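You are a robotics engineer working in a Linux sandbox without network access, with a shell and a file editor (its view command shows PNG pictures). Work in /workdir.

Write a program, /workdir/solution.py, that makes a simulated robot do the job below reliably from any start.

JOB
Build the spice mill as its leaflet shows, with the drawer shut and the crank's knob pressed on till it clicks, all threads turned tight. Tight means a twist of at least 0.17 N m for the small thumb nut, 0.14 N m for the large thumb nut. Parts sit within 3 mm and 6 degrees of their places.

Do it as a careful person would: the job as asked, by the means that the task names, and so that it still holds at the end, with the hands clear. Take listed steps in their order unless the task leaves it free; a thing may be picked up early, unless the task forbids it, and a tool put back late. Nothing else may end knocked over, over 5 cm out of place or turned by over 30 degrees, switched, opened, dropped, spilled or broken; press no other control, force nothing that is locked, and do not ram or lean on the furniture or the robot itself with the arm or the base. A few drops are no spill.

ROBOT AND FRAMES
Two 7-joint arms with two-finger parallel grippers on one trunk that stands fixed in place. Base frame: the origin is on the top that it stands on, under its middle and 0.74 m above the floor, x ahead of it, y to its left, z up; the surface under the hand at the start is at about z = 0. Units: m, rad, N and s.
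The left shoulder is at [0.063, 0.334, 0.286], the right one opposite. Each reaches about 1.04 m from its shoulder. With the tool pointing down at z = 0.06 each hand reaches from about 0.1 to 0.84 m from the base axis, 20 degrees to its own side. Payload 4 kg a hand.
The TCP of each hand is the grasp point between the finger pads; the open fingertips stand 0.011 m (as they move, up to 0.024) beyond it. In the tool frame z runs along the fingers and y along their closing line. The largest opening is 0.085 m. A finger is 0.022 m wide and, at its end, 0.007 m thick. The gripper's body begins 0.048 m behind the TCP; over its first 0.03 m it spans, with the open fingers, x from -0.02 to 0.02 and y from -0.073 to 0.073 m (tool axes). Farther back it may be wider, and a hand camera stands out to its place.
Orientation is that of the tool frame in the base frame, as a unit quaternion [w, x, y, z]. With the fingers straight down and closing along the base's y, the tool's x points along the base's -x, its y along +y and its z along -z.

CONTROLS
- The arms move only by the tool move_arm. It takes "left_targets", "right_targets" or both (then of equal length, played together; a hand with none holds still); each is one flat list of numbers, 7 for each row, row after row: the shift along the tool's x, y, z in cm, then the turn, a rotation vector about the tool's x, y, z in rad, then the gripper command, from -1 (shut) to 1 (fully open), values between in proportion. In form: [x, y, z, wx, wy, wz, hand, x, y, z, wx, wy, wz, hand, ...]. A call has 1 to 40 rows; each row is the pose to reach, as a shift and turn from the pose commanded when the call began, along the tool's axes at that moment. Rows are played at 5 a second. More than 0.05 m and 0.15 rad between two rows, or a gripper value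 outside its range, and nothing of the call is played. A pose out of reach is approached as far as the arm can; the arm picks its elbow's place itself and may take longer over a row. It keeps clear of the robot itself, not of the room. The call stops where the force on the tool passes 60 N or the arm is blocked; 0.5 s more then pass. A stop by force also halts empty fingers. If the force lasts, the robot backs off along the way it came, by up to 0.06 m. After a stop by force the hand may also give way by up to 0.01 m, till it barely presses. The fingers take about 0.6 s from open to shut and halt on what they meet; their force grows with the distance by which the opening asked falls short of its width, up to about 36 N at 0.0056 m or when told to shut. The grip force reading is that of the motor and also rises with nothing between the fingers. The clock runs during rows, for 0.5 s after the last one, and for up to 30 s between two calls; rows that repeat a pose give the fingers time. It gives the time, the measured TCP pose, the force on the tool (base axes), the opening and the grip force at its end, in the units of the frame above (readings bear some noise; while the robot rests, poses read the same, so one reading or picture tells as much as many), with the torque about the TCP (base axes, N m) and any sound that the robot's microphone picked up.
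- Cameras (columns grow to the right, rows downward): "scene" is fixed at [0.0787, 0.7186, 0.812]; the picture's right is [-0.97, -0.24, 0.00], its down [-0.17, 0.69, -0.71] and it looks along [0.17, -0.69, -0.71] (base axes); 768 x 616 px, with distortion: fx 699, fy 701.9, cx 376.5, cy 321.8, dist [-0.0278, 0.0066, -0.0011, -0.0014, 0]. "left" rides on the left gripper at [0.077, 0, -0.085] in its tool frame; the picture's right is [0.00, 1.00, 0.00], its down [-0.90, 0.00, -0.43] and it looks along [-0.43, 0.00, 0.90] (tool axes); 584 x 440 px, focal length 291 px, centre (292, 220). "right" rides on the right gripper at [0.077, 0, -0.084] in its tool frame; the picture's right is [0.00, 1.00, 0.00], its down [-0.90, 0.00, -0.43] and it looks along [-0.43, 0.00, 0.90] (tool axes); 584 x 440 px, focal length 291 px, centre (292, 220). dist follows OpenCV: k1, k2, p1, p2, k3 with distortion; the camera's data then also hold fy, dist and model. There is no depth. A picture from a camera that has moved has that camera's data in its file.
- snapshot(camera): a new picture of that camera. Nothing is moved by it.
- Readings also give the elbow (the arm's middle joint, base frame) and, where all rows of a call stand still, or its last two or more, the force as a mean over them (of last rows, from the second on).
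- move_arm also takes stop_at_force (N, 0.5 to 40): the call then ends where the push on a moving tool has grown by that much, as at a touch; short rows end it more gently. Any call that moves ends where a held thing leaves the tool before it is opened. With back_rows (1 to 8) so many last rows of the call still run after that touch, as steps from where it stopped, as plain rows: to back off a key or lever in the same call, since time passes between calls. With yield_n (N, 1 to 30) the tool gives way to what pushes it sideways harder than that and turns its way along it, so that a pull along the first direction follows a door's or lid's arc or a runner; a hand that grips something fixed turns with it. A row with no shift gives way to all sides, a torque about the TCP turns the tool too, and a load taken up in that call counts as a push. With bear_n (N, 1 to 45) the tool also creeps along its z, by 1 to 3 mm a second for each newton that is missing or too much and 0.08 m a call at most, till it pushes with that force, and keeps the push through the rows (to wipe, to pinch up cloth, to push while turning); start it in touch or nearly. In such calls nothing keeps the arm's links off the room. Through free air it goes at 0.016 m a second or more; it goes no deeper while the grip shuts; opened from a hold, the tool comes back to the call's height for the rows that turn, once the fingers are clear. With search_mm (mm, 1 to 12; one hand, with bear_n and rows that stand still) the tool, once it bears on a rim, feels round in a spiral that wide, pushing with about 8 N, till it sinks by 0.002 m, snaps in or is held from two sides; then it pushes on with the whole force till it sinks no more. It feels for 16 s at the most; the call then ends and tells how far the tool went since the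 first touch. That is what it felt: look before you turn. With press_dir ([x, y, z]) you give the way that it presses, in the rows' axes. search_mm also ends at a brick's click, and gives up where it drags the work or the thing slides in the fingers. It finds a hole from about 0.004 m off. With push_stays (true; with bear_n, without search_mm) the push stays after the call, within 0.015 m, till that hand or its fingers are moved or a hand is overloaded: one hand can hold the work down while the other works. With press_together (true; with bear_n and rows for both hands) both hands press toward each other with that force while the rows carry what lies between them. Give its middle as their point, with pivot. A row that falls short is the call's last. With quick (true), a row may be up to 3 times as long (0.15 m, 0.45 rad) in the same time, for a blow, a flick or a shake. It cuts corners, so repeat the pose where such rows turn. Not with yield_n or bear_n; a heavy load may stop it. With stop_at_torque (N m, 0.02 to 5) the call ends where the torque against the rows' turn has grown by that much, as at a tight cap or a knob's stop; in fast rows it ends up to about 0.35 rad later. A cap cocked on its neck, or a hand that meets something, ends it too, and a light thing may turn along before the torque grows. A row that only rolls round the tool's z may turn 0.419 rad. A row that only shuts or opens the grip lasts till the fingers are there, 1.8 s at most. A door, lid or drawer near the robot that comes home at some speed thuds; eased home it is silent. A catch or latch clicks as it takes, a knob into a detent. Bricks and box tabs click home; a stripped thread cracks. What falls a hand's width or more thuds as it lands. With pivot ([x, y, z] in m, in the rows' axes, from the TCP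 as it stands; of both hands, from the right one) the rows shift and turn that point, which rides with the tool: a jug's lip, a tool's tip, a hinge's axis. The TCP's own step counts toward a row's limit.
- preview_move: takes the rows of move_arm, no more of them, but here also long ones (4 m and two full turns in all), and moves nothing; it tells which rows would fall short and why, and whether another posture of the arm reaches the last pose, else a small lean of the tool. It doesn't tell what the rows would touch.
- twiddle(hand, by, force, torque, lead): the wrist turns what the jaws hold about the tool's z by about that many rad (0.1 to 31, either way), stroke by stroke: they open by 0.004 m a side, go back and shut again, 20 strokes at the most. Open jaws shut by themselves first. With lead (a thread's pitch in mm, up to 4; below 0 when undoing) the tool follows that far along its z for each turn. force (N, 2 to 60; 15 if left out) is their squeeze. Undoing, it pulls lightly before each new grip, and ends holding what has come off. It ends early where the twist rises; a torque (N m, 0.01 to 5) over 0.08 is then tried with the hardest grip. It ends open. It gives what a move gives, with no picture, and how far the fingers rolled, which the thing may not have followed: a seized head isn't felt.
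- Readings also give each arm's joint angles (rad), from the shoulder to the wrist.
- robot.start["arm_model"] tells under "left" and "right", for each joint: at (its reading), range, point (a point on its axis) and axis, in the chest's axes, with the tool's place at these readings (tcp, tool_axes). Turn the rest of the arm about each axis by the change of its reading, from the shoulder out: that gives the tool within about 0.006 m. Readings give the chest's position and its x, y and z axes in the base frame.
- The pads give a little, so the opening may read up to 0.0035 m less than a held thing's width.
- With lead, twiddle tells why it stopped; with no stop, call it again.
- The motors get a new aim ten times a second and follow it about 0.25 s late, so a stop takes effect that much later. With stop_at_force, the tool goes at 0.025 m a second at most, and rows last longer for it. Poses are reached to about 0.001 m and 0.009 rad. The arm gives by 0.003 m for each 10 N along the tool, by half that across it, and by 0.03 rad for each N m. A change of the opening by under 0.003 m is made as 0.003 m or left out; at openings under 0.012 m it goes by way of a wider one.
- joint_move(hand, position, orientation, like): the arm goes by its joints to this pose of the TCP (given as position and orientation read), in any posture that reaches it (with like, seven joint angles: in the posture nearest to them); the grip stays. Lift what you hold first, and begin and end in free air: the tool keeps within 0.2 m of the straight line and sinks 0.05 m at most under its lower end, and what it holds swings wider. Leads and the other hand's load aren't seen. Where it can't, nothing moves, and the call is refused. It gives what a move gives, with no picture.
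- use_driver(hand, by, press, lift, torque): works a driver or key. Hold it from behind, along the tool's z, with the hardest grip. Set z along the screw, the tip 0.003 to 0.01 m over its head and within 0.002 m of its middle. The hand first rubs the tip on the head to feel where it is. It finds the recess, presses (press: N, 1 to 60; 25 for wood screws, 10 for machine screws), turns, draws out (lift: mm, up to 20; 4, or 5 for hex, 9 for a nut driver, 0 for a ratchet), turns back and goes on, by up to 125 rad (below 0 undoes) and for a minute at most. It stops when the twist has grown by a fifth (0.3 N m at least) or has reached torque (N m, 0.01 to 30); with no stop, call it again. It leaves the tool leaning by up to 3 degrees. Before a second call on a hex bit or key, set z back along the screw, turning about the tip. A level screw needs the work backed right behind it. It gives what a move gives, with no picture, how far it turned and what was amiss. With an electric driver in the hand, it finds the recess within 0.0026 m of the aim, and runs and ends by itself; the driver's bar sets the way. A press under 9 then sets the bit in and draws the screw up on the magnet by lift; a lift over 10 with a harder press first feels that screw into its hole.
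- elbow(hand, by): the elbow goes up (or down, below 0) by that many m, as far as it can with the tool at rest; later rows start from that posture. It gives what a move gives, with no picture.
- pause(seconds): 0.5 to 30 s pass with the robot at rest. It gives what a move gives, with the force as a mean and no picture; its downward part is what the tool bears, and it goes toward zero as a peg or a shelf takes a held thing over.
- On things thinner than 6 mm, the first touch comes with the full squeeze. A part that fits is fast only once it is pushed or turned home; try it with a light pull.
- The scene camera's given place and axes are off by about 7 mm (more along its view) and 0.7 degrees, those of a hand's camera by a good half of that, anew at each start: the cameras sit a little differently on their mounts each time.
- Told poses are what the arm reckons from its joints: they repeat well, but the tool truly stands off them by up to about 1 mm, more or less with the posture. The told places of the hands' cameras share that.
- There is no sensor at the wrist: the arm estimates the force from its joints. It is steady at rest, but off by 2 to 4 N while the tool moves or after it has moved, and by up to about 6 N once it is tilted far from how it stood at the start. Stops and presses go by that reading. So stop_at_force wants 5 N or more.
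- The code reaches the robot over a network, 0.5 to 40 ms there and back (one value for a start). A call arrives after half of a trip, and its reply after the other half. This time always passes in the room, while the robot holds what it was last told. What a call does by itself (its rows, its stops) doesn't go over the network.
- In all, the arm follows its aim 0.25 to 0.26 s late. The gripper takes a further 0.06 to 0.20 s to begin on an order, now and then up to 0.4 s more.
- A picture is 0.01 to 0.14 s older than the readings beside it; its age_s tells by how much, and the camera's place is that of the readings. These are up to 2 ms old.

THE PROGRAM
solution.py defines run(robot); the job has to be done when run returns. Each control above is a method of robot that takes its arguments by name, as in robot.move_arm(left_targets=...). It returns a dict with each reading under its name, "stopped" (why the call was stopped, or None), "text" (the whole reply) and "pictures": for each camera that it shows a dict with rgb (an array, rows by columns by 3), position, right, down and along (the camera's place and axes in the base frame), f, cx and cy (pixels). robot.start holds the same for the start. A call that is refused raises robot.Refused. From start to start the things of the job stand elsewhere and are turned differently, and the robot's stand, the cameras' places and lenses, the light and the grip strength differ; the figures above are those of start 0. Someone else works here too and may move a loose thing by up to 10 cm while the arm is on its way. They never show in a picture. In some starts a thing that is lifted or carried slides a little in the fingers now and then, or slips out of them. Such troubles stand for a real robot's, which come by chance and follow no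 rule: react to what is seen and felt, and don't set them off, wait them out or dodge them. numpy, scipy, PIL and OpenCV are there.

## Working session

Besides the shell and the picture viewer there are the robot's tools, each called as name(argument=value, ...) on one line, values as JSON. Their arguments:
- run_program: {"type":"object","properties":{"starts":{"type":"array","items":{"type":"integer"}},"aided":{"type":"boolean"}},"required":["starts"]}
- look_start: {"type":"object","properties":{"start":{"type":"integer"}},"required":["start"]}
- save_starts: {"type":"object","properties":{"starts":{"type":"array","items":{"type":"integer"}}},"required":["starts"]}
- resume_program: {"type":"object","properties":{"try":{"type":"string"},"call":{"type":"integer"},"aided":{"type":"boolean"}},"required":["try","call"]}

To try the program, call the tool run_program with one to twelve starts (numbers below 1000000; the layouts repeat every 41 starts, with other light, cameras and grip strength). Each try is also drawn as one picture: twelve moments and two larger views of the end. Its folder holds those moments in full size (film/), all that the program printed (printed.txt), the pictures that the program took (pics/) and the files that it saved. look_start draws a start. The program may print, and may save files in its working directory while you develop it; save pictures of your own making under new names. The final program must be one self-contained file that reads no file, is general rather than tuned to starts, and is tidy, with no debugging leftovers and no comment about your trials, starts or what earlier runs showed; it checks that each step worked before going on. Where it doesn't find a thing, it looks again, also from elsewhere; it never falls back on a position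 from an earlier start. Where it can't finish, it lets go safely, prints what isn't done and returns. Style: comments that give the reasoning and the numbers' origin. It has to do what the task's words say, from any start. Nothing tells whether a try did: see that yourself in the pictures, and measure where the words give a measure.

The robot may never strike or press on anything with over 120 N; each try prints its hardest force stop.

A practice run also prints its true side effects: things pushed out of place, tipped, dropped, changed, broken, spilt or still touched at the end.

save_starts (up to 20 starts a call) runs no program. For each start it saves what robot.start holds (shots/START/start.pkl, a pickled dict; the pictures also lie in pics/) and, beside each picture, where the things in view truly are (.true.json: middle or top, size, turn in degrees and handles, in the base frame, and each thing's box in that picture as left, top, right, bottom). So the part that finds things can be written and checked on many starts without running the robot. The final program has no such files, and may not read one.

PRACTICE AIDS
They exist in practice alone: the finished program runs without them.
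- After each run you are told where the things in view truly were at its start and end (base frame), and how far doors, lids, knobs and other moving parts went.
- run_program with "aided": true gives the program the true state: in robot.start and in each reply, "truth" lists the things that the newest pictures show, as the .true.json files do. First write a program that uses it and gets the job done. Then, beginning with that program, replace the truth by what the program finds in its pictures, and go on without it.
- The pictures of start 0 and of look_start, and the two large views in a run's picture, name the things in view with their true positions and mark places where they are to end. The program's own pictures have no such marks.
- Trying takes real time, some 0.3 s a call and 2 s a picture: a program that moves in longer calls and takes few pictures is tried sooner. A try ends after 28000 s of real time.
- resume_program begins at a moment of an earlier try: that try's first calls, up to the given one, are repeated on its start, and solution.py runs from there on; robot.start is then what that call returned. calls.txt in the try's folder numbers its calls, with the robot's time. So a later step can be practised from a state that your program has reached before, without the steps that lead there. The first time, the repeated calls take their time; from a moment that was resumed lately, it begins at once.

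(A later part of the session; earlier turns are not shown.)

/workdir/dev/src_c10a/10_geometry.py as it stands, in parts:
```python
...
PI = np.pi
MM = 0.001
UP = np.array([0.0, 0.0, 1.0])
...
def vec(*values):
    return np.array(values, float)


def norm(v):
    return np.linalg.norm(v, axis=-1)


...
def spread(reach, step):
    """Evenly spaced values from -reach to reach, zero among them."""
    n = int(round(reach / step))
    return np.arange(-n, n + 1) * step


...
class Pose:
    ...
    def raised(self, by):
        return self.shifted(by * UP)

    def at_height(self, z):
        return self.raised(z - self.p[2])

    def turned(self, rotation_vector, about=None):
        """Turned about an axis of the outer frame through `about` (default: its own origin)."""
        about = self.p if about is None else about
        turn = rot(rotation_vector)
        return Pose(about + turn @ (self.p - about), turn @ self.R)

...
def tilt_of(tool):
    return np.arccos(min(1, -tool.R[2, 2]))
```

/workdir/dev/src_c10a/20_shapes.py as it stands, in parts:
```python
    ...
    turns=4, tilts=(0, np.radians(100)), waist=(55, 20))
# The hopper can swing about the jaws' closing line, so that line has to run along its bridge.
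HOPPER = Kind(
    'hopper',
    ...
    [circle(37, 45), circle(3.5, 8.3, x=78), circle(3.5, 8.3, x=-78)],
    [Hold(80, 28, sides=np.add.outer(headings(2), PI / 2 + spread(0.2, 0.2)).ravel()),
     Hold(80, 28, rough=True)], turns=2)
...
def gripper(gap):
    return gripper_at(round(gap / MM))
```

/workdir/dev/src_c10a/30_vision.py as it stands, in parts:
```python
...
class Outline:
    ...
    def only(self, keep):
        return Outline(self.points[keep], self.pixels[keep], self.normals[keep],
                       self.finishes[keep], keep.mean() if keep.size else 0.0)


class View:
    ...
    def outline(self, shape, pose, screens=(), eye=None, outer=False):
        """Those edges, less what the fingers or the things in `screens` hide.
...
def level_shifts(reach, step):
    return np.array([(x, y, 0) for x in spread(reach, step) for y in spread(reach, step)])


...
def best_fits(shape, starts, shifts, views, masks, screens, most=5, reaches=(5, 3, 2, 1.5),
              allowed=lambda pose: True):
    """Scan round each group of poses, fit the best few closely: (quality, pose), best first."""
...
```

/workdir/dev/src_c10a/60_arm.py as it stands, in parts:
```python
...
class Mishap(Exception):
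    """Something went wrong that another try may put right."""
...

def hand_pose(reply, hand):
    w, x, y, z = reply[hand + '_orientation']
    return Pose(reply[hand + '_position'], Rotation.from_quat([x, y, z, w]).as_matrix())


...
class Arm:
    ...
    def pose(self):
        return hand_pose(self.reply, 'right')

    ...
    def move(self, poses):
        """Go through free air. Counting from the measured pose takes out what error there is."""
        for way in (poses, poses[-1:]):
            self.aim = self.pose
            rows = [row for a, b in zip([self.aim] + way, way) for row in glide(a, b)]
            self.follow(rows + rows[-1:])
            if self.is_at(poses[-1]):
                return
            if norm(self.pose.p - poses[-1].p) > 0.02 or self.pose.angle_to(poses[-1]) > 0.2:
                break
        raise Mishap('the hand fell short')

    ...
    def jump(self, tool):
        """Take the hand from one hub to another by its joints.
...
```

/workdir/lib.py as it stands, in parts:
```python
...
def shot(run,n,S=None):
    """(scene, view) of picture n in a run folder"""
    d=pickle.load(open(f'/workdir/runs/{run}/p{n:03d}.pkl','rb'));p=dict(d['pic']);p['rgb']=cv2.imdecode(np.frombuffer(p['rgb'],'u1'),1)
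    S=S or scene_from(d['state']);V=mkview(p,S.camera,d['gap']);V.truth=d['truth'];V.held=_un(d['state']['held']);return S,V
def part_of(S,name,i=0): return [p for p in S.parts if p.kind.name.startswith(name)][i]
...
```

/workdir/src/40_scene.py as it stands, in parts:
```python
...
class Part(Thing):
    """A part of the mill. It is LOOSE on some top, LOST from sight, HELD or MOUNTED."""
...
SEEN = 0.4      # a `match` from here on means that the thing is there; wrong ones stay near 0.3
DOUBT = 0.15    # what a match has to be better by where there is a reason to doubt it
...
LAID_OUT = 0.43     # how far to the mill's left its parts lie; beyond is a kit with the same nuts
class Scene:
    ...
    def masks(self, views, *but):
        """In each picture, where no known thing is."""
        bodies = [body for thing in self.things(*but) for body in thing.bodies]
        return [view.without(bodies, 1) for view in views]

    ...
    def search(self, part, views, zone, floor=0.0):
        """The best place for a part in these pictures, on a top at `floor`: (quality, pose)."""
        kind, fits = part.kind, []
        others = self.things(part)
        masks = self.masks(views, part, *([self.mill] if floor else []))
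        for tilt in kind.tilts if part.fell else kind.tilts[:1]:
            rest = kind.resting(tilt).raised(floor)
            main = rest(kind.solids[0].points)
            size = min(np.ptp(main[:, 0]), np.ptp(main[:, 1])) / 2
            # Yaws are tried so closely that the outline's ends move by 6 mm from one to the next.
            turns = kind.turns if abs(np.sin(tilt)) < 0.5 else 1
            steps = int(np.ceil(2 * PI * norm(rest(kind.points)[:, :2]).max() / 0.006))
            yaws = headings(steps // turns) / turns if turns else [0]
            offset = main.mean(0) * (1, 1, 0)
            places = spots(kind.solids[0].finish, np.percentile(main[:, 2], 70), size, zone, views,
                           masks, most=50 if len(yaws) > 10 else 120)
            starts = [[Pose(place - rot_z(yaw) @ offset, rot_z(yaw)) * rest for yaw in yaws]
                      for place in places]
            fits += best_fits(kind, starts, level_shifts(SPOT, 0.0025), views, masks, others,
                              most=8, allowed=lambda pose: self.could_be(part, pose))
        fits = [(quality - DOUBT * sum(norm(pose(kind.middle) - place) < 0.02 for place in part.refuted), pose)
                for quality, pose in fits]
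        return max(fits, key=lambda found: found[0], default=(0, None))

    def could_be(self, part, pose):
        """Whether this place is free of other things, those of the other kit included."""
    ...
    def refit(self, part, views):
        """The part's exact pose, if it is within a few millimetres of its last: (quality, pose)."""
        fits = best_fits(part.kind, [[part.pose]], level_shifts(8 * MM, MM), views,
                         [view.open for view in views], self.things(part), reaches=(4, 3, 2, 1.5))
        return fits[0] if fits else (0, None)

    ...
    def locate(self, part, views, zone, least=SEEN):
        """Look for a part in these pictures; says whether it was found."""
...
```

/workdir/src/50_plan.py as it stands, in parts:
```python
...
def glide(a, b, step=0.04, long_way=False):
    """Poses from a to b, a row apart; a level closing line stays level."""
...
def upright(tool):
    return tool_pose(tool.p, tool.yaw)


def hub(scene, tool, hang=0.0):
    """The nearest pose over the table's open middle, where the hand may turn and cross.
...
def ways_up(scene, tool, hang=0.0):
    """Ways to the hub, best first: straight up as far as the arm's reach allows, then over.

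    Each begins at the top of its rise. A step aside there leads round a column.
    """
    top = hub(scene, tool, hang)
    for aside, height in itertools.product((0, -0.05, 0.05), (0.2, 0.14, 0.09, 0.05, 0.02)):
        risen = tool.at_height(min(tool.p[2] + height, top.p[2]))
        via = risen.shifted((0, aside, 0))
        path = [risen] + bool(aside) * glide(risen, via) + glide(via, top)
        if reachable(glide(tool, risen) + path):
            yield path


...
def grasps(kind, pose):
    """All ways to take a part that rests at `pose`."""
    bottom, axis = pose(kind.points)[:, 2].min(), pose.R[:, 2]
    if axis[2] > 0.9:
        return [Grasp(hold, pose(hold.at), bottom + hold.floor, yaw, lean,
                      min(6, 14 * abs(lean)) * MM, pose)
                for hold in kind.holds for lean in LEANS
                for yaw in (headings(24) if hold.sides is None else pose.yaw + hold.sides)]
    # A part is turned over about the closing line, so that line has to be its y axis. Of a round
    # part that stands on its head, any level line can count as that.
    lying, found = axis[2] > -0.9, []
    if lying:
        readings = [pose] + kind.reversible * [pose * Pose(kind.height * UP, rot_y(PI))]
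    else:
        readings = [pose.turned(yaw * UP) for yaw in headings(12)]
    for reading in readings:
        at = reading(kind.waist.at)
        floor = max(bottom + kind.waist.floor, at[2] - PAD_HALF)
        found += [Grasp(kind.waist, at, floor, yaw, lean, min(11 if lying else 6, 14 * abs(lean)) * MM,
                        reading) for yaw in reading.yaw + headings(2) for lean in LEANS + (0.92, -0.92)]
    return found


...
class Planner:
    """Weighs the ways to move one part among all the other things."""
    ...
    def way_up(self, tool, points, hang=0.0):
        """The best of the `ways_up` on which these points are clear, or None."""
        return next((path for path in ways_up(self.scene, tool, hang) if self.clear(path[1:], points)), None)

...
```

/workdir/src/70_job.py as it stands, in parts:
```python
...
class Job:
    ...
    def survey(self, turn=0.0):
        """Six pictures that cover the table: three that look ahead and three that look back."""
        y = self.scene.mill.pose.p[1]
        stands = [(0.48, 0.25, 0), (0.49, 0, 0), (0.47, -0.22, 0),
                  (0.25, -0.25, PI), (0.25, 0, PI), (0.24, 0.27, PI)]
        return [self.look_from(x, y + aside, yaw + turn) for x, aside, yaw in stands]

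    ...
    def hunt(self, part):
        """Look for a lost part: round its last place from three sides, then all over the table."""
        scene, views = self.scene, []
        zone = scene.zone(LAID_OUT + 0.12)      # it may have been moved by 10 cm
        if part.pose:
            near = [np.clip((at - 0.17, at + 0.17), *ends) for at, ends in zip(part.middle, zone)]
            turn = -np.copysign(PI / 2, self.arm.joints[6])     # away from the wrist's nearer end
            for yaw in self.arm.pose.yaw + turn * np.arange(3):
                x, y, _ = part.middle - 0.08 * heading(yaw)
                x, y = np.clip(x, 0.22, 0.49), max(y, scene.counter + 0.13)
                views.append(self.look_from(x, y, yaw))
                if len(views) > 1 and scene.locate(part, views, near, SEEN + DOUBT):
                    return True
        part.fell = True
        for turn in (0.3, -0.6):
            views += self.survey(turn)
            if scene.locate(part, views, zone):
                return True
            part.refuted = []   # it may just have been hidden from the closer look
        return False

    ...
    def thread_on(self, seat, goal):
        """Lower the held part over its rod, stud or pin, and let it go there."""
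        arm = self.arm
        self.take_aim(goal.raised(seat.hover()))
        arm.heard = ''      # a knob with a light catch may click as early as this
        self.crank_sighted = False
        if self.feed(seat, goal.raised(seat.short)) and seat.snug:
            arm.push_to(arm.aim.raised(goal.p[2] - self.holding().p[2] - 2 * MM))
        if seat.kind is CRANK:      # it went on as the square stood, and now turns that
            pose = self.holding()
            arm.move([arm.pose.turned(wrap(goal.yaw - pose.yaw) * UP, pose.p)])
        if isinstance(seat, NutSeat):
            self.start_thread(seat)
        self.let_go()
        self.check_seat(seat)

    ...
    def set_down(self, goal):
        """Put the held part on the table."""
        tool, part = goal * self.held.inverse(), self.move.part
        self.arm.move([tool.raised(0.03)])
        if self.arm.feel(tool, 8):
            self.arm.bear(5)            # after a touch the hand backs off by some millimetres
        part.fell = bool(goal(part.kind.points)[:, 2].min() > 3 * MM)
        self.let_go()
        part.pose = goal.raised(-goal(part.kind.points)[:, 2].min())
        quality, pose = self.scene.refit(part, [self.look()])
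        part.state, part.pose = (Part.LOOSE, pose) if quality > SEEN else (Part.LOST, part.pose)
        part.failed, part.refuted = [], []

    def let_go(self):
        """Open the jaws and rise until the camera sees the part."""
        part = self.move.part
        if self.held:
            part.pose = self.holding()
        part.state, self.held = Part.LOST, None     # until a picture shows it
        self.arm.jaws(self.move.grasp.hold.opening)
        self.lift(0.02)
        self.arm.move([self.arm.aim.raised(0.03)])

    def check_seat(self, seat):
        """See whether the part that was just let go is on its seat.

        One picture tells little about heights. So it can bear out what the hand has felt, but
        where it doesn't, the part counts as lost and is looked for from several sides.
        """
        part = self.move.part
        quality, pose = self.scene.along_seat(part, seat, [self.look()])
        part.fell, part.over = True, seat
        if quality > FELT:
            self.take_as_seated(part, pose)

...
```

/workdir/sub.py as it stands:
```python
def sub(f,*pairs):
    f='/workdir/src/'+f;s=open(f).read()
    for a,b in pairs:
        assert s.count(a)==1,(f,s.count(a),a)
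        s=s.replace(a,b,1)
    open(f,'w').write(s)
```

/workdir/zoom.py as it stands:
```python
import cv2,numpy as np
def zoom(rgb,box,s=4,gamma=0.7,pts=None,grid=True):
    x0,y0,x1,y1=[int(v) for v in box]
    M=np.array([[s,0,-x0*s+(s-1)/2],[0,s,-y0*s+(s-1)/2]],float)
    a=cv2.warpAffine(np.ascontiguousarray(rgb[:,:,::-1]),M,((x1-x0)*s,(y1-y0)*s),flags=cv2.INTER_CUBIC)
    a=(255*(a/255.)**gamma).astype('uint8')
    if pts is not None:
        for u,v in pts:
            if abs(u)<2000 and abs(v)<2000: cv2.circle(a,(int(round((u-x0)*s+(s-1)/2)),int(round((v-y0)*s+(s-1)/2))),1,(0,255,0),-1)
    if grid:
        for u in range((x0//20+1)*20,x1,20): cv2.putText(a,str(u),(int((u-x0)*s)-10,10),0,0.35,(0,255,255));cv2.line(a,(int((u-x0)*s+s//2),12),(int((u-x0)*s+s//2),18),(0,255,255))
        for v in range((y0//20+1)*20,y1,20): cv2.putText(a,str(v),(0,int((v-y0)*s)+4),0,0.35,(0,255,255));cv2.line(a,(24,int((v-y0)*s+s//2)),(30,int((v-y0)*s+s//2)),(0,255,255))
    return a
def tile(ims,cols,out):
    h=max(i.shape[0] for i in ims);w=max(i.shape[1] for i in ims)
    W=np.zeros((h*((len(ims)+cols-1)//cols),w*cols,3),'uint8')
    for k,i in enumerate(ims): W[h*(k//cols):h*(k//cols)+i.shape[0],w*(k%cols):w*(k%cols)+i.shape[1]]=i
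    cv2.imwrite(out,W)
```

View /workdir/v/a.png

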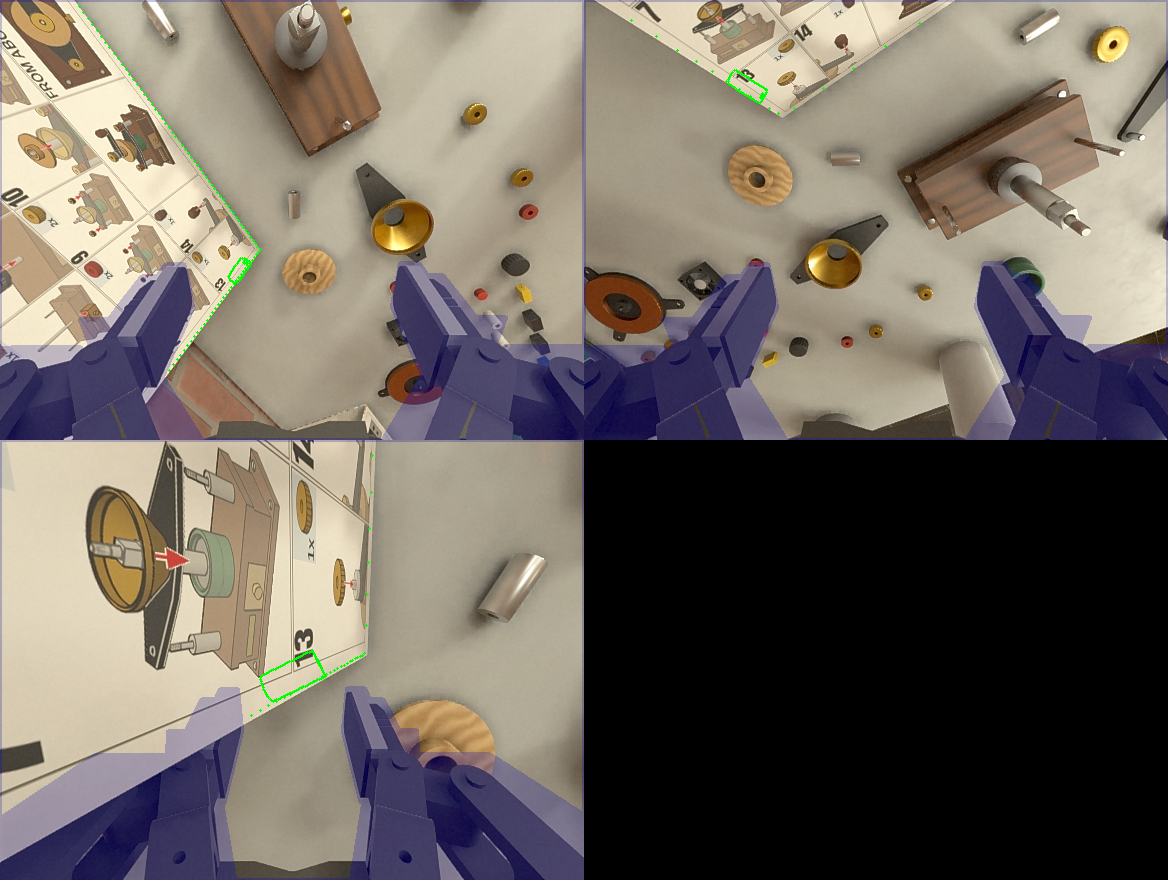

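```bash
cd /workdir && cp -r src dev/src_c11a
cat > e.py <<'E'
from sub import sub
sub('50_plan.py',
("(0.2, 0.14, 0.09, 0.05, 0.02))","(0.2, 0.14, 0.09, 0.05, 0.02, 0))"),
("""                      min(6, 14 * abs(lean)) * MM, pose)
""","""                      min(11 if hold.floor < 5 * MM else 6, 14 * abs(lean)) * MM, pose)
"""))
sub('20_shapes.py',
("""# The hopper can swing about the jaws' closing line, so that line has to run along its bridge.
""","""# The hopper can swing about the jaws' closing line, so that line has to run along its bridge. Its
# rim has 16 flats: held across two of them, it can't turn either.
"""),
("PI / 2 + spread(0.2, 0.2)).ravel()","vec(7, 9) * PI / 16).ravel()"))
sub('40_scene.py',
("""        masks = self.masks(views, part, *([self.mill] if floor else []))
""","""        masks = self.masks(views, part, *([self.mill] if floor else []))

        def allowed(pose):      # a sliver of outline may be just the edge of what hides the rest
            shares = (view.outline(kind, pose, others).share for view in views)
            return self.could_be(part, pose) and any(share > 0.5 for share in shares)

"""),
("allowed=lambda pose: self.could_be(part, pose))","allowed=allowed)"),
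("""        fits = best_fits(part.kind, [[part.pose]], level_shifts(8 * MM, MM), views,
""","""        yaws = spread(0.12, min(0.12, 2 * MM / part.kind.radius))
        starts = [[part.pose.turned(yaw * UP, part.middle) for yaw in sorted(yaws, key=abs)]]
        fits = best_fits(part.kind, starts, level_shifts(8 * MM, MM), views,
"""))
sub('70_job.py',
("""        scene, views = self.scene, []
        zone =""","""        scene, views = self.scene, []
        near = zone ="""),
("""        part.fell = True
        for turn in (0.3, -0.6):
            views += self.survey(turn)
            if scene.locate(part, views, zone):
                return True
""","""        part.fell, close = True, list(views)
        for turn in (0.3, -0.6):
            views += self.survey(turn)
            # Failing a clear match, a weak one near its last place is likelier than one elsewhere.
            if (scene.locate(part, views, zone, SEEN + DOUBT)
                    or close and scene.locate(part, close, near) or scene.locate(part, views, zone)):
                return True
"""),
("""        part.state, self.held = Part.LOST, None     # until a picture shows it
""","""        part.state, part.over, self.held = Part.LOST, self.move.seat, None     # until it is seen
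"""),
("""        part.fell, part.over = True, seat
        if quality""","""        part.fell = True
        if quality"""),
("""        part.failed, part.refuted = [], []

""","""        part.over, part.failed, part.refuted = None, [], []

"""),
("""        arm = self.arm
        if norm(hub(self.scene, arm.pose).p[2:] - arm.pose.p[2:]) > 0.005 or tilt_of(arm.pose) > 0.02:
            path = Planner(self.scene).way_up(arm.pose, gripper(arm.gap).points) or [arm.pose.raised(0.1)]
            arm.move(path + glide(path[-1], upright(path[-1])))
""","""        \"\"\"Take the hand up to the hub, and turn it upright.\"\"\"
        arm = self.arm
        top = hub(self.scene, upright(arm.pose))
        if abs(top.p[2] - arm.pose.p[2]) < 5 * MM and tilt_of(arm.pose) < 0.02:
            return
        path = Planner(self.scene).way_up(arm.pose, gripper(arm.gap).points)
        path = path or [arm.pose.at_height(top.p[2])]
        try:
            arm.move(path + [upright(path[-1])])
        except Short:       # a joint is at its end, and turning upright frees it
            with contextlib.suppress(Short):
                arm.move([top])
            arm.jump(top)
"""))
sub('60_arm.py',
('''def hand_pose(''','''class Short(Mishap):
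    """The arm could not bring the hand to a pose."""


def hand_pose('''),
("raise Mishap('the hand fell short')","raise Short('the hand fell short')"))
E
python e.py; cat t22.py; sed -n 1,100p src/20_shapes.py
```

```text
exec(open('lib.py').read())
M=pickle.load(open('v/mills.pkl','rb'));M[38]=(vec(.395,-.55,0),0)
LF={**pickle.load(open('v/leaf0.pkl','rb')),**pickle.load(open('v/leaf20.pkl','rb'))}
def scene_of(k,rng):
    S=Scene();p,yaw=M[k];S.mill=Thing(MILL,Pose(p,rot_z(yaw)));S.counter=p[1]-0.382
    (q,L),kn=LF[k];S.leaflet=Thing(LEAFLET,L);S.parts=[Part(t.shape,t.pose) for t in truth(k)]
    if kn and kn[0]>.35: S.parts.append(Part(KNOB,kn[1]))
    for kind in KINDS:
        while sum(p.kind is kind for p in S.parts)<kind.count:
            P=Part(kind,Pose((rng.uniform(.08,.55),p[1]+rng.uniform(-.33,.35),0),rot_z(rng.uniform(0,7)))*kind.resting(kind.tilts[0]))
            if all(o.clearance(P.pose(kind.points))>0.0119 for o in Planner(S).obstacles) and min(norm(q.middle-P.middle)-q.kind.radius for q in S.parts)>.035: S.parts.append(P);P.made=1
    S.crank=part_of(S,"crank");return S
def dry(S,k):
    J=Job.__new__(Job);J.scene=S;out=[];t0=time.time();tm=0
    for seat in SEATS:
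        for n in range(8):
            t=time.time()
            try: m=J.next_move(seat)
            except (Trouble,Mishap) as e:
                ps=[p for p in S.parts if p.kind is seat.kind and p.state!=Part.MOUNTED];p=ps[0]
                out.append(f'!!{seat.kind.name}{"*" if hasattr(p,"made") else ""} {np.round(p.middle[:2],3)}');p.pose=seat.pose(S);p.state=Part.MOUNTED;break
            tm=max(tm,time.time()-t)
            m.part.pose=m.goal
            if m.seat:
                m.part.pose=seat.pose(S);m.part.state=Part.MOUNTED
                if m.cost>3.2 or V: out.append(f'{seat.kind.name[:7]}(c{m.cost:.1f} l{lean_of(m.grasp.tool):.2f} y{m.tool.yaw:.1f}'+(f' h{m.grasp.hold.width*1e3:.0f})' if seat.kind is DRAWER else ')'))
                break
            m.part.pose=m.goal.raised(-m.goal(m.part.kind.points)[:,2].min())
            out.append(f'>{m.part.kind.name[:9]}')
        else: out.append('!!LOOP')
    if V or len(out)>4 or '!!' in ''.join(out) or '(' in ''.join(out): print(k,np.round(S.mill.pose.p[:2],2),' '.join(out),'| %.0fs max %.0f'%(time.time()-t0,tm),flush=True)
V=False
if __name__=='__main__':
    V=len(sys.argv)==2
    for k in map(int,sys.argv[1:]): dry(scene_of(k,np.random.default_rng(k)),k)

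# ---------------------------------------------------------------- shapes
# The helpers below take millimetres and give metres. Sizes were measured on the parts with the
# hand camera and the jaws; a part's origin is the middle of its underside, on its axis.

def circle(radius, z, x=0, y=0, n=40):
    a = headings(n)
    return np.c_[x + radius * np.cos(a), y + radius * np.sin(a), np.full(n, z)] * MM


def lathe(*profile, x=0, y=0):
    """Corners of a convex turned body, from (radius, height) pairs."""
    return np.vstack([circle(radius, z, x, y) for radius, z in profile])


def box(xs, ys, zs):
    return np.array(list(itertools.product(xs, ys, zs))) * MM


def bevelled_box(xs, ys, zs, bevel=1.3):
    inset = [(a + bevel, b - bevel) for a, b in (xs, ys, zs)]
    return np.vstack([box(xs, inset[1], inset[2]), box(inset[0], ys, inset[2]),
                      box(inset[0], inset[1], zs)])


def plate(stations, height):
    """Corners of a flat plate, from (x, half width) pairs."""
    return np.vstack([box([x], (-half, half), (0, height)) for x, half in stations])


def rectangle(xs, ys, z):
    return box(xs, ys, [z])[[0, 1, 3, 2]]


def square(half, z):
    return rectangle((-half, half), (-half, half), z)


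class Solid:
    """A convex body with one finish."""

    def __init__(self, points, finish=''):
        self.points, self.finish = points, finish

    @cached_property
    def planes(self):
        return np.unique(ConvexHull(self.points).equations.round(6), axis=0)

    def hides(self, eye, points, skin):
        """Which points have this body, grown by `skin`, between them and the eye."""
        normals = self.planes[:, :3]
        outside = normals @ eye + self.planes[:, 3] - skin
        rate = (points - eye) @ normals.T
        crossing = -outside / np.where(np.abs(rate) < 1e-12, 1e-12, rate)
        enters = np.where(rate < 0, crossing, 0).max(1)
        leaves = np.where(rate < 0, 1, crossing).min(1)
        return enters < np.minimum(leaves, 1)


class Shape:
    """Convex bodies, and the rims on them that show as edges although they are no silhouette."""

    def __init__(self, solids, rims=()):
        self.solids, self.rims = solids, list(rims)
        self.points = np.vstack([solid.points for solid in solids])
        self.middle = (self.points.min(0) + self.points.max(0)) / 2
        self.radius = norm(self.points - self.middle).max()
        self.height = self.points[:, 2].max()

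    @cached_property
    def filling(self):
        """Its corners, and points some 6 mm apart all through it."""
        ends = zip(self.points.min(0), self.points.max(0))
        grid = np.array(list(itertools.product(*(np.linspace(a, b, int((b - a) / 0.006) + 2) for a, b in ends))))
        inside = [(grid @ s.planes[:, :3].T + s.planes[:, 3]).max(1) < MM for s in self.solids]
        return np.vstack([self.points, grid[np.any(inside, axis=0)]])


class Hold:
    """A way to take a standing part, in its frame and in millimetres.

    width: between the jaws. floor: how low the fingertips may go. at: where the jaws' middle is.
    sides: the yaws at which the tool may stand (None: any). spare: the jaws' play on each side.
    cost: how much worse it is than the best. rough: it is only good for putting the part aside.
    """

    def __init__(self, width, floor, at=(0, 0, 0), sides=None, spare=6, cost=0.0, rough=False):
        self.width, self.floor, self.at, self.sides = width * MM, floor * MM, vec(*at) * MM, sides
        self.opening, self.cost, self.rough = min(width + 2 * spare, 85) * MM, cost + rough, rough
        self.least = max(0.4 * width, width - (15 if rough else 3.5)) * MM     # the gap with it held


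class Kind(Shape):
    """A kind of part.

    turns: in how many yaws it is the same (0: in all). reversible: it has no upside.
    tilts: the angles at which it can rest, the one in which it is laid out first.
    waist: where along its axis to take it when it lies, and its width there (mm).
    """
```

```bash
cd /workdir && export OMP_NUM_THREADS=1 OPENBLAS_NUM_THREADS=1 && (python t22.py $(seq 0 39) > c.txt 2>&1 &) ; cat > t60.py <<'E'
from lib import *
def hunt(run,ns,name,i=0,near=None):
    S,V=shot(run,ns[0]);Vs=[shot(run,n,S)[1] for n in ns]
    P=[p for p in S.parts if p.kind.name==name and p.state==Part.LOST][0];P.fell=True
    zone=S.zone(LAID_OUT+.12)
    if near: zone=[np.clip((at - 0.17, at + 0.17), *ends) for at, ends in zip(P.middle, zone)]
    t=time.time();q,pose=S.search(P,Vs,zone);print(run,name,'%.2f'%q,pose(P.kind.middle)*1e3,pose.R[:,2],'%.1fs'%(time.time()-t))
hunt('031_start38',[222,225],'pillar',near=1)
hunt('031_start33',[471,474,477],'collar',near=1)
hunt('031_start33',[471,474,477,480,483,486,489,492,495],'collar')
hunt('031_start33',[502,505],'collar',near=1)
for n in (245,308,312,372,376):
    S,V=shot('031_start7',n);P=part_of(S,'hopper');t=time.time();q,pose=S.refit(P,[V]);print(n,q,pose.p*1e3,np.degrees(pose.yaw),time.time()-t)
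E
python t60.py
```

```text
031_start38 pillar 0.56 [ 494.622 -346.732    9.   ] [0.469 0.883 0.   ] 3.1s
031_start33 collar 0.51 [411.254  46.702  13.   ] [ 0.825 -0.565  0.   ] 2.6s
031_start33 collar 0.42 [ 452.513 -289.826   13.   ] [-0.95   0.311  0.   ] 8.1s
031_start33 collar 0.46 [ 448.049 -113.46    13.   ] [1.    0.027 0.   ] 1.7s
245 0.8008843318668308 [463.338 -56.242   0.   ] 66.72352368112743 0.10300803184509277
308 0.7996091811558372 [460.194 -54.457   0.   ] 62.59494601661345 0.10354399681091309
312 0.7600445120104692 [459.816 -54.362   0.   ] 62.33903352010823 0.13629913330078125
372 0.7433298911735378 [458.55  -54.152   0.   ] 62.101899778343046 0.10122346878051758
376 0.7911472750144569 [458.116 -54.522   0.   ] 62.647982296698125 0.1045224666595459
```

```bash
cd /workdir && cat build.py; awk 'length>100 {print FILENAME":"FNR": "length}' src/*.py | cut -d: -f1 | uniq -c; cat dev/hooks.py; sleep 200; cat c.txt
```

```text
"""build.py [final] [key=value ...] ; resume=runs/xxx/cNNN.pkl"""
import sys,glob,base64,zlib
src=''.join(open(f).read() for f in sorted(glob.glob('/workdir/src/*.py')))
if 'final' not in sys.argv:
    dev={}
    for a in sys.argv[1:]:
        k,v=a.split('=');dev[k]=base64.b64encode(zlib.compress(open(v,'rb').read())).decode() if k=='resume' else v if k=='extra' else eval(v)
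    src+=f'\nDEV = {dev!r}\n'+open('/workdir/dev/hooks.py').read()
    if 'extra' in dev: src+=open(dev['extra']).read()
compile(src,'solution.py','exec');open('/workdir/solution.py','w').write(src)
      2 src/20_shapes.py
      6 src/30_vision.py
      7 src/40_scene.py
      2 src/45_seats.py
     23 src/50_plan.py
      4 src/60_arm.py
     17 src/70_job.py


# ================================================================ DEV HOOKS (not part of the final program)
import pickle as _pk, time as _tm, traceback as _tb, base64 as _b64, zlib as _zl
np.set_printoptions(suppress=True, linewidth=250, precision=3)
_LOG = open('log.txt', 'w')
_N = {'call': 0, 'pic': 0, 'job': None}
def _log(*a):
    print(*a, file=_LOG, flush=True)
def _mm(v): return np.round(np.asarray(v) * 1e3, 1).tolist()
def _ps(P): return 'None' if P is None else f'{_mm(P.p)} yaw {P.yaw:.3f} up {np.round(P.R[:, 2], 3).tolist()}'
def _tool(P): return f'{_mm(P.p)} yaw {P.yaw:.3f} lean {lean_of(P):.3f}'
def _plain(P): return None if P is None else (P.p.tolist(), P.R.tolist())
def _unplain(d): return None if d is None else Pose(d[0], np.array(d[1]))
def _state(J):
    S = J.scene
    return dict(camera={k: (v.tolist() if hasattr(v, 'tolist') else v) for k, v in S.camera.__dict__.items()},
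                mill=S.mill and _plain(S.mill.pose), leaflet=S.leaflet and _plain(S.leaflet.pose), counter=S.counter and float(S.counter),
                parts=[dict(pose=_plain(p.pose), state=p.state, fell=p.fell) for p in S.parts],
                strays=[s.tolist() for s in S.strays], seated={SEATS.index(s): S.parts.index(p) for s, p in J.seated.items()},
                finished=[SEATS.index(s) for s in J.finished], held=_plain(J.held), call=_N['call'], opening=J.arm.opening,
                part=J.move and S.parts.index(J.move.part))
def _restore(J, d):
    S = J.scene
    S.camera.__dict__.update({k: np.array(v) if isinstance(v, list) else v for k, v in d['camera'].items()})
    S.mill = d['mill'] and Thing(MILL, _unplain(d['mill'])); S.leaflet = d['leaflet'] and Thing(LEAFLET, _unplain(d['leaflet'])); S.counter = d['counter']
    for p, e in zip(S.parts, d['parts']): p.pose, p.state, p.fell = _unplain(e['pose']), e['state'], e['fell']
    S.strays = [np.array(s) for s in d['strays']]
    J.seated = {SEATS[i]: S.parts[j] for i, j in d['seated'].items()}; J.finished = [SEATS[i] for i in d['finished']]
    if hasattr(J, 'arm'): J.arm.opening = d['opening']
    _N['call'] = d['call']

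_call = Arm.call
def _logged_call(self, control, **a):
    if control == 'twiddle' and DEV.get('no_twiddle'):
        _log('   (twiddle skipped)'); return 'torque asked for'
    want = None
    if control == 'move_arm':
        r = np.reshape(a['right_targets'], (-1, 7)); want = self.aim * Pose(r[-1, :3] / 100, rot(r[-1, 3:6]))
    before = self.reply
    try:
        return _call(self, control, **a)
    finally:
        R = self.reply
        if R is before:
            _log('   REFUSED', control, {k: v for k, v in a.items() if k != 'right_targets'})
        else:
            _N['call'] += 1
            opts = {k: (np.round(v, 2).tolist() if k != 'hand' else v) for k, v in a.items() if k not in ('right_targets', 'position', 'orientation', 'camera')}
            err = f' n{len(r)} err {_mm(self.pose.p - want.p)} {self.pose.angle_to(want):.3f}' if want else ''
            txt = (R['stopped'] or '')[:150] if R['stopped'] else ''
            txt = 'TOUCH ' + txt[:18] if 'as much as was asked' in txt else txt
            if 'search_mm' in a or control == 'twiddle' or 'bear_n' in a: txt += ' || ' + ' '.join(l for l in R['text'].split('\n') if not l.startswith(('left_', 'right_', 'chest', 'clock')))[:400]
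            _log(f"  {_N['call']} t{R['clock']:.1f} {control} {opts or ''} {_tool(self.pose)}{err} F{np.round(R['right_contact_force'], 1).tolist()} g{R['right_finger_gap'] * 1e3:.1f} q{np.round(R['right_joint angles'], 1).tolist()}", R.get('heard') or '', txt)
Arm.call = _logged_call
def _picture(self):
    R = self.robot.snapshot(camera='right'); _N['call'] += 1
    pic = dict(R['pictures']['right']); pic['rgb'] = cv2.imencode('.png', pic['rgb'])[1].tobytes()
    _pk.dump(dict(pic=pic, gap=self.gap, state=_state(_N['job']), truth=R.get('truth')), open(f"p{_N['call']:03d}.pkl", 'wb'))
    _log(f"  {_N['call']} PIC")
    return R['pictures']['right']
Arm.picture = _picture

def _wrap(cls, name, before=None, after=None):
    f = getattr(cls, name)
    def g(self, *a, **k):
        if before: _log(before(self, *a, **k))
        t = _tm.process_time(); r = f(self, *a, **k); t = _tm.process_time() - t
        if after: _log(after(self, r, *a, **k), f'({t:.1f}s)' if t > 3 else '')
        return r
    setattr(cls, name, g)
def _loc(S, P): return 'None' if P is None else _ps(S.mill.pose.inverse() * P)
_wrap(Scene, 'find_mill', after=lambda s, r, v: f'find_mill {r} {s.mill and _ps(s.mill.pose)}')
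_wrap(Scene, 'calibrate', after=lambda s, r, v: f'calibrate {r} {_ps(s.mill.pose)} fix {_mm(s.camera.fix)}')
_wrap(Scene, 'find_room', after=lambda s, r, v: f'find_room {r} {s.leaflet and _ps(s.leaflet.pose)} {s.counter}')
_wrap(Scene, 'search', after=lambda s, r, p, v, z, floor=0: f'search {p.kind.name} floor {floor:.3f} q {r[0]:.2f} {_ps(r[1])}')
_wrap(Scene, 'refit', after=lambda s, r, p, v: f'refit {p.kind.name} q {r[0]:.2f} moved {r[1] and _mm(r[1].p - p.pose.p)} {r[1] and round(r[1].angle_to(p.pose), 3)}')
_wrap(Scene, 'along_seat', after=lambda s, r, p, seat, *v: f'along_seat {p.kind.name} q {r[0]:.2f} off {_mm(r[1].p - seat.pose(s).p)} yaw {wrap(r[1].yaw - seat.pose(s).yaw, 2 * PI / (p.kind.turns or 1e9)):.3f}')
_wrap(Job, 'carry_out', before=lambda j, m: f'MOVE {m.part.kind.name} {"seat" if m.seat else "ASIDE"} cost {m.cost:.2f} hold {m.grasp.hold.width * 1e3:.1f} from {_tool(m.grasp.tool)} to {_tool(m.tool)}')
_wrap(Job, 'note', before=lambda j, m: f'MISHAP {type(m).__name__}: {str(m)[:200]}')
_wrap(Job, 'hunt', before=lambda j, p, *a: f'HUNT {p.kind.name} {_ps(p.pose)}')
_wrap(Job, 'take_aim', after=lambda j, r, *a: f'take_aim shift [0, 0, 0] slid {_mm(j.arm.pose.R @ (j.held.p - j.move.grasp.held.p))} turn {np.round(j.arm.pose.R @ rot_vector(j.held.R @ j.move.grasp.held.R.T), 3).tolist()}')
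_wrap(Job, 'let_go', before=lambda j: f'let_go {j.held and _loc(j.scene, j.arm.pose * j.held)}')

_persist = Job.persist
def _logged_persist(self, step, seat):
    if seat in self.finished or step.__name__ == 'place' and seat in self.seated: return
    if SEATS.index(seat) >= DEV.get('stop', 99): raise Trouble('dev stop')
    if step.__name__ == 'place' or isinstance(seat, (DrawerSeat, KnobSeat, NutSeat)):
        _log(f"==== {SEATS.index(seat)} {step.__name__} {seat.kind.name} call {_N['call']} t {self.arm.reply['clock']:.0f}")
        _pk.dump(_state(self), open(f"c{_N['call']:03d}.pkl", 'wb'))
    return _persist(self, step, seat)
Job.persist = _logged_persist
_init = Job.__init__
def _logged_init(self, robot):
    _init(self, robot); _N['job'] = self
    if DEV.get('resume'):
        _restore(self, _pk.loads(_zl.decompress(_b64.b64decode(DEV['resume'])))); self.look_round = lambda: None
Job.__init__ = _logged_init
_run = run
def run(robot):
    try:
        _run(robot)
    except Exception:
        _log(_tb.format_exc()); print('CRASH', _tb.format_exc()[-300:])
    J = _N['job']; text = open('log.txt').read()
    _log('END', J.arm.reply['clock']); print('t', round(J.arm.reply['clock']), 'mishaps', text.count('MISHAP'), 'hunts', text.count('HUNT'), 'aside', text.count('ASIDE'))
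_wrap(Job, 'sight_crank', after=lambda j, r: f'sight_crank {j.scene.crank_swing:.3f}')
_wrap(Arm, 'stir', before=lambda a: 'STIR')
```

```bash
cd /workdir && sleep 120; cat c.txt; pgrep -f t22.py; awk 'length>100 {print FILENAME":"FNR": "$0}' src/*.py | sed 's#src/##'
```

```text
4764
20_shapes.py:74:         grid = np.array(list(itertools.product(*(np.linspace(a, b, int((b - a) / 0.006) + 2) for a, b in ends))))
20_shapes.py:90:         self.least = max(0.4 * width, width - (15 if rough else 3.5)) * MM     # the gap with it held
30_vision.py:179:         aligned = (shown * field[..., 0]) @ (nx * nx - ny * ny) + (shown * field[..., 1]) @ (2 * nx * ny)
30_vision.py:181:         coloured = sum((shown * look_up(self.colours[finish], inside)) @ (outline.finishes == finish)
30_vision.py:244:             weight = (np.minimum(strength / 12, 1) / 0.7) ** 2 / (1 + (offsets / (0.3 * reach)) ** 2)
30_vision.py:255:     return np.array([np.r_[way, 0, 0, 0] for way in shifts] + [np.r_[0, 0, 0, way] for way in turns])
30_vision.py:274:     """How well the pictures show the shape at `pose` (0 to 1), and how many times over they should."""
30_vision.py:341:                 norm(pose.p - other.p) < 5 * MM and pose.angle_to(other) < 0.3 for _, other in fits):
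40_scene.py:72:         places = spots('walnut', DECK, 0.05, ((0.15, 0.6), (-0.8, 0.4)), [view], [view.open], most=3)
40_scene.py:161:         fits = [(quality - DOUBT * sum(norm(pose(kind.middle) - place) < 0.02 for place in part.refuted), pose)
40_scene.py:193:             pose = fit(kind, poses[scores[:, j].argmax()].shifted(shifts[j]), views, others, free, (3, 2, 1.5))
40_scene.py:204:                                for p in mounted for kind, i in ((HOPPER, 1), (LID, 0)) if p.kind is kind]
40_scene.py:207:                 quality, pose = self.search(part, views, ((x - 0.045, x + 0.045), (y - 0.095, y + 0.095)), floor)
40_scene.py:222:                 if outline.share > 0.9 and look_up(view.colours['table'], outline.pixels).mean() > 0.8:
40_scene.py:228:         cells = np.stack(np.meshgrid(*(np.arange(*ends, step) for ends in self.zone(0.6)), [0]), -1)[:, :, 0]
45_seats.py:30:         """How far a part at `pose` is short of the seat, and how far off the line that leads to it."""
45_seats.py:120:         return not grasp.hold.rough and abs(lean_of(tool)) < 0.03 and joints is not None and joints[6] > self.FIRST_TURN - 2.9
50_plan.py:35:     return all(q is not None for q in joints) and np.abs(np.diff(joints, axis=0)).max(initial=0) < 0.6
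50_plan.py:142:         found += [Grasp(kind.waist, at, floor, yaw, lean, min(11 if lying else 6, 14 * abs(lean)) * MM,
50_plan.py:143:                         reading) for yaw in reading.yaw + headings(2) for lean in LEANS + (0.92, -0.92)]
50_plan.py:148:     """Rough ways to take a part that is hemmed in, with little play and up to 8 mm off the pads' middle.
50_plan.py:156:             holds = [(hold.width, pose(hold.at), hold.floor) for hold in kind.holds if hold.sides is None]
50_plan.py:164:             found += [Grasp(hold, middle + offset * heading(yaw), bottom + floor, yaw, lean, 0, pose)
50_plan.py:185:         return np.vstack([self.grasp.tool(hand), self.tool(hand), self.goal(self.part.kind.filling)])
50_plan.py:195:         self.obstacles = [Obstacle(body, thing) for thing in scene.things(part) for body in thing.bodies]
50_plan.py:198:         self.lows, self.highs = np.array([(o.low, o.high) for o in self.obstacles]).transpose(1, 0, 2)
50_plan.py:236:         return self.judge([(owner, room - 2 * MM) for owner, room in self.near(pose(self.part.kind.filling))
50_plan.py:246:         return next((path for path in ways_up(self.scene, tool, hang) if self.clear(path[1:], points)), None)
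50_plan.py:272:         """The moves by a grasp in `choice` to one of the (pose, cost) pairs in `goals`, best first."""
50_plan.py:289:                     goal, extra = goal.raised(drop), extra + (drop / (8 * MM) if drop < 15 * MM else np.inf)
50_plan.py:292:                 costs = [first, load] + [self.hand_cost(at * tool_at, hold.opening) for at in stages(goal)]
50_plan.py:293:                 cost = sum(c for c, _ in costs) + extra + hold.cost + shunned + 0.1 * abs(wrap(tool.yaw - grasp.tool.yaw))
50_plan.py:295:                     found.append(Move(part, grasp, goal, seat, cost, set().union(*(b for _, b in costs))))
50_plan.py:300:         return next(filter(self.route, self.moves(grasps(self.part.kind, pose), goals, seat)[:300]), None)
50_plan.py:303:         return self.best(pose or self.part.pose, [(goal, 0) for goal in seat.goals(self.scene)], seat)
50_plan.py:312:         room = np.min([(places @ o.planes[:, :3].T + o.planes[:, 3]).max(1) for o in self.obstacles], axis=0)
50_plan.py:330:             in_the_way = any(Obstacle(goal(kind.points)).clearance(room) < 6 * MM for room in needed)
50_plan.py:335:                             key=lambda grasp: self.hand_cost(grasp.tool, grasp.hold.opening)[0] + grasp.hold.cost)
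50_plan.py:352:                    and goal.R[:, axis] @ m.goal.R[:, axis] > 0.8 for m in troubles) or not self.route(move):
50_plan.py:357:             troubles[move] = min((len(move.blockers | then.blockers) + i / 2 for i, then in enumerate(onward) if then),
60_arm.py:111:         return self.follow(glide(self.aim, near, 5 * MM) + glide(near, goal, 1.5 * MM), stop_at_force=force)
60_arm.py:116:         self.follow(poses or [self.aim] * 8, bear_n=force, press_dir=(way @ self.aim.R).tolist(), **options)
60_arm.py:154:         for place, yaw in (((0.25, 0.6, 0.45), 0), ((0.12, 0.66, 0.45), 2.14), ((0.3, 0.6, 0.42), PI)):
60_arm.py:157:                 self.call('joint_move', hand='left', **joint_target(tool, posture(tool, SHOULDER * (1, -1, 1))))
70_job.py:77:         views.append(self.look_from(*scene.mill.pose.p[:2], np.copysign(0.5, -arm.joints[6]), z=0.42))
70_job.py:106:                     or close and scene.locate(part, close, near) or scene.locate(part, views, zone)):
70_job.py:141:         """A move that gets a part out of the room that is `needed`, or a wanted one to a better place.
70_job.py:149:             planner, shun = Planner(scene, part), front + [p.middle for p in wanted if p is not part]
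70_job.py:150:             move = planner.to_table(shun, seat) if part in wanted else planner.to_table(shun, needed=needed)
70_job.py:237:         # The hand's own reckoning is good to 0.5 mm; the picture only counts where it is far off that.
70_job.py:239:             pose = pose.turned(swing * (swing > 0.035) * axis, pads).raised(slide * (slide < -2.3 * MM))
70_job.py:305:         """Bring the drawer down in front of the mill and feed it in until it lies there by itself."""
70_job.py:375:                 self.carry_out(self.way_out(blockers, [tool(gripper(gap).points) for tool in tools]))
70_job.py:385:         """Push the drawer's knob with the pads' sides, gently and then firmly, until it is flush."""
70_job.py:388:         shut = home(vec(-46, 0, 17) * MM) - way * PAD_HALF      # the tips pass the knob's middle by 4 mm
70_job.py:389:         stances = itertools.product(home.yaw + np.r_[spread(0.3, 0.15), PI + spread(0.3, 0.15)], [0], spread(0.8, 0.2))
70_job.py:426:         for _ in range(4):      # a call lasts a minute and makes some 15 of the 33 rad that are left
70_job.py:428:                 # The wrist's feel is good to 0.05 N m, so the nut gets more and is then tried again.
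70_job.py:444:         pose = max(poses, key=lambda pose: scan(CRANK, pose, np.zeros((1, 3)), views, [v.open for v in views]))
70_job.py:507:             here = min(range(len(path)), key=lambda i: norm(path[i].p - arm.pose.p) + 0.1 * path[i].angle_to(arm.pose))
70_job.py:538:     """The distances from the goal at which rows end: 5 mm apart, but 1 mm near a catch or the goal."""
```

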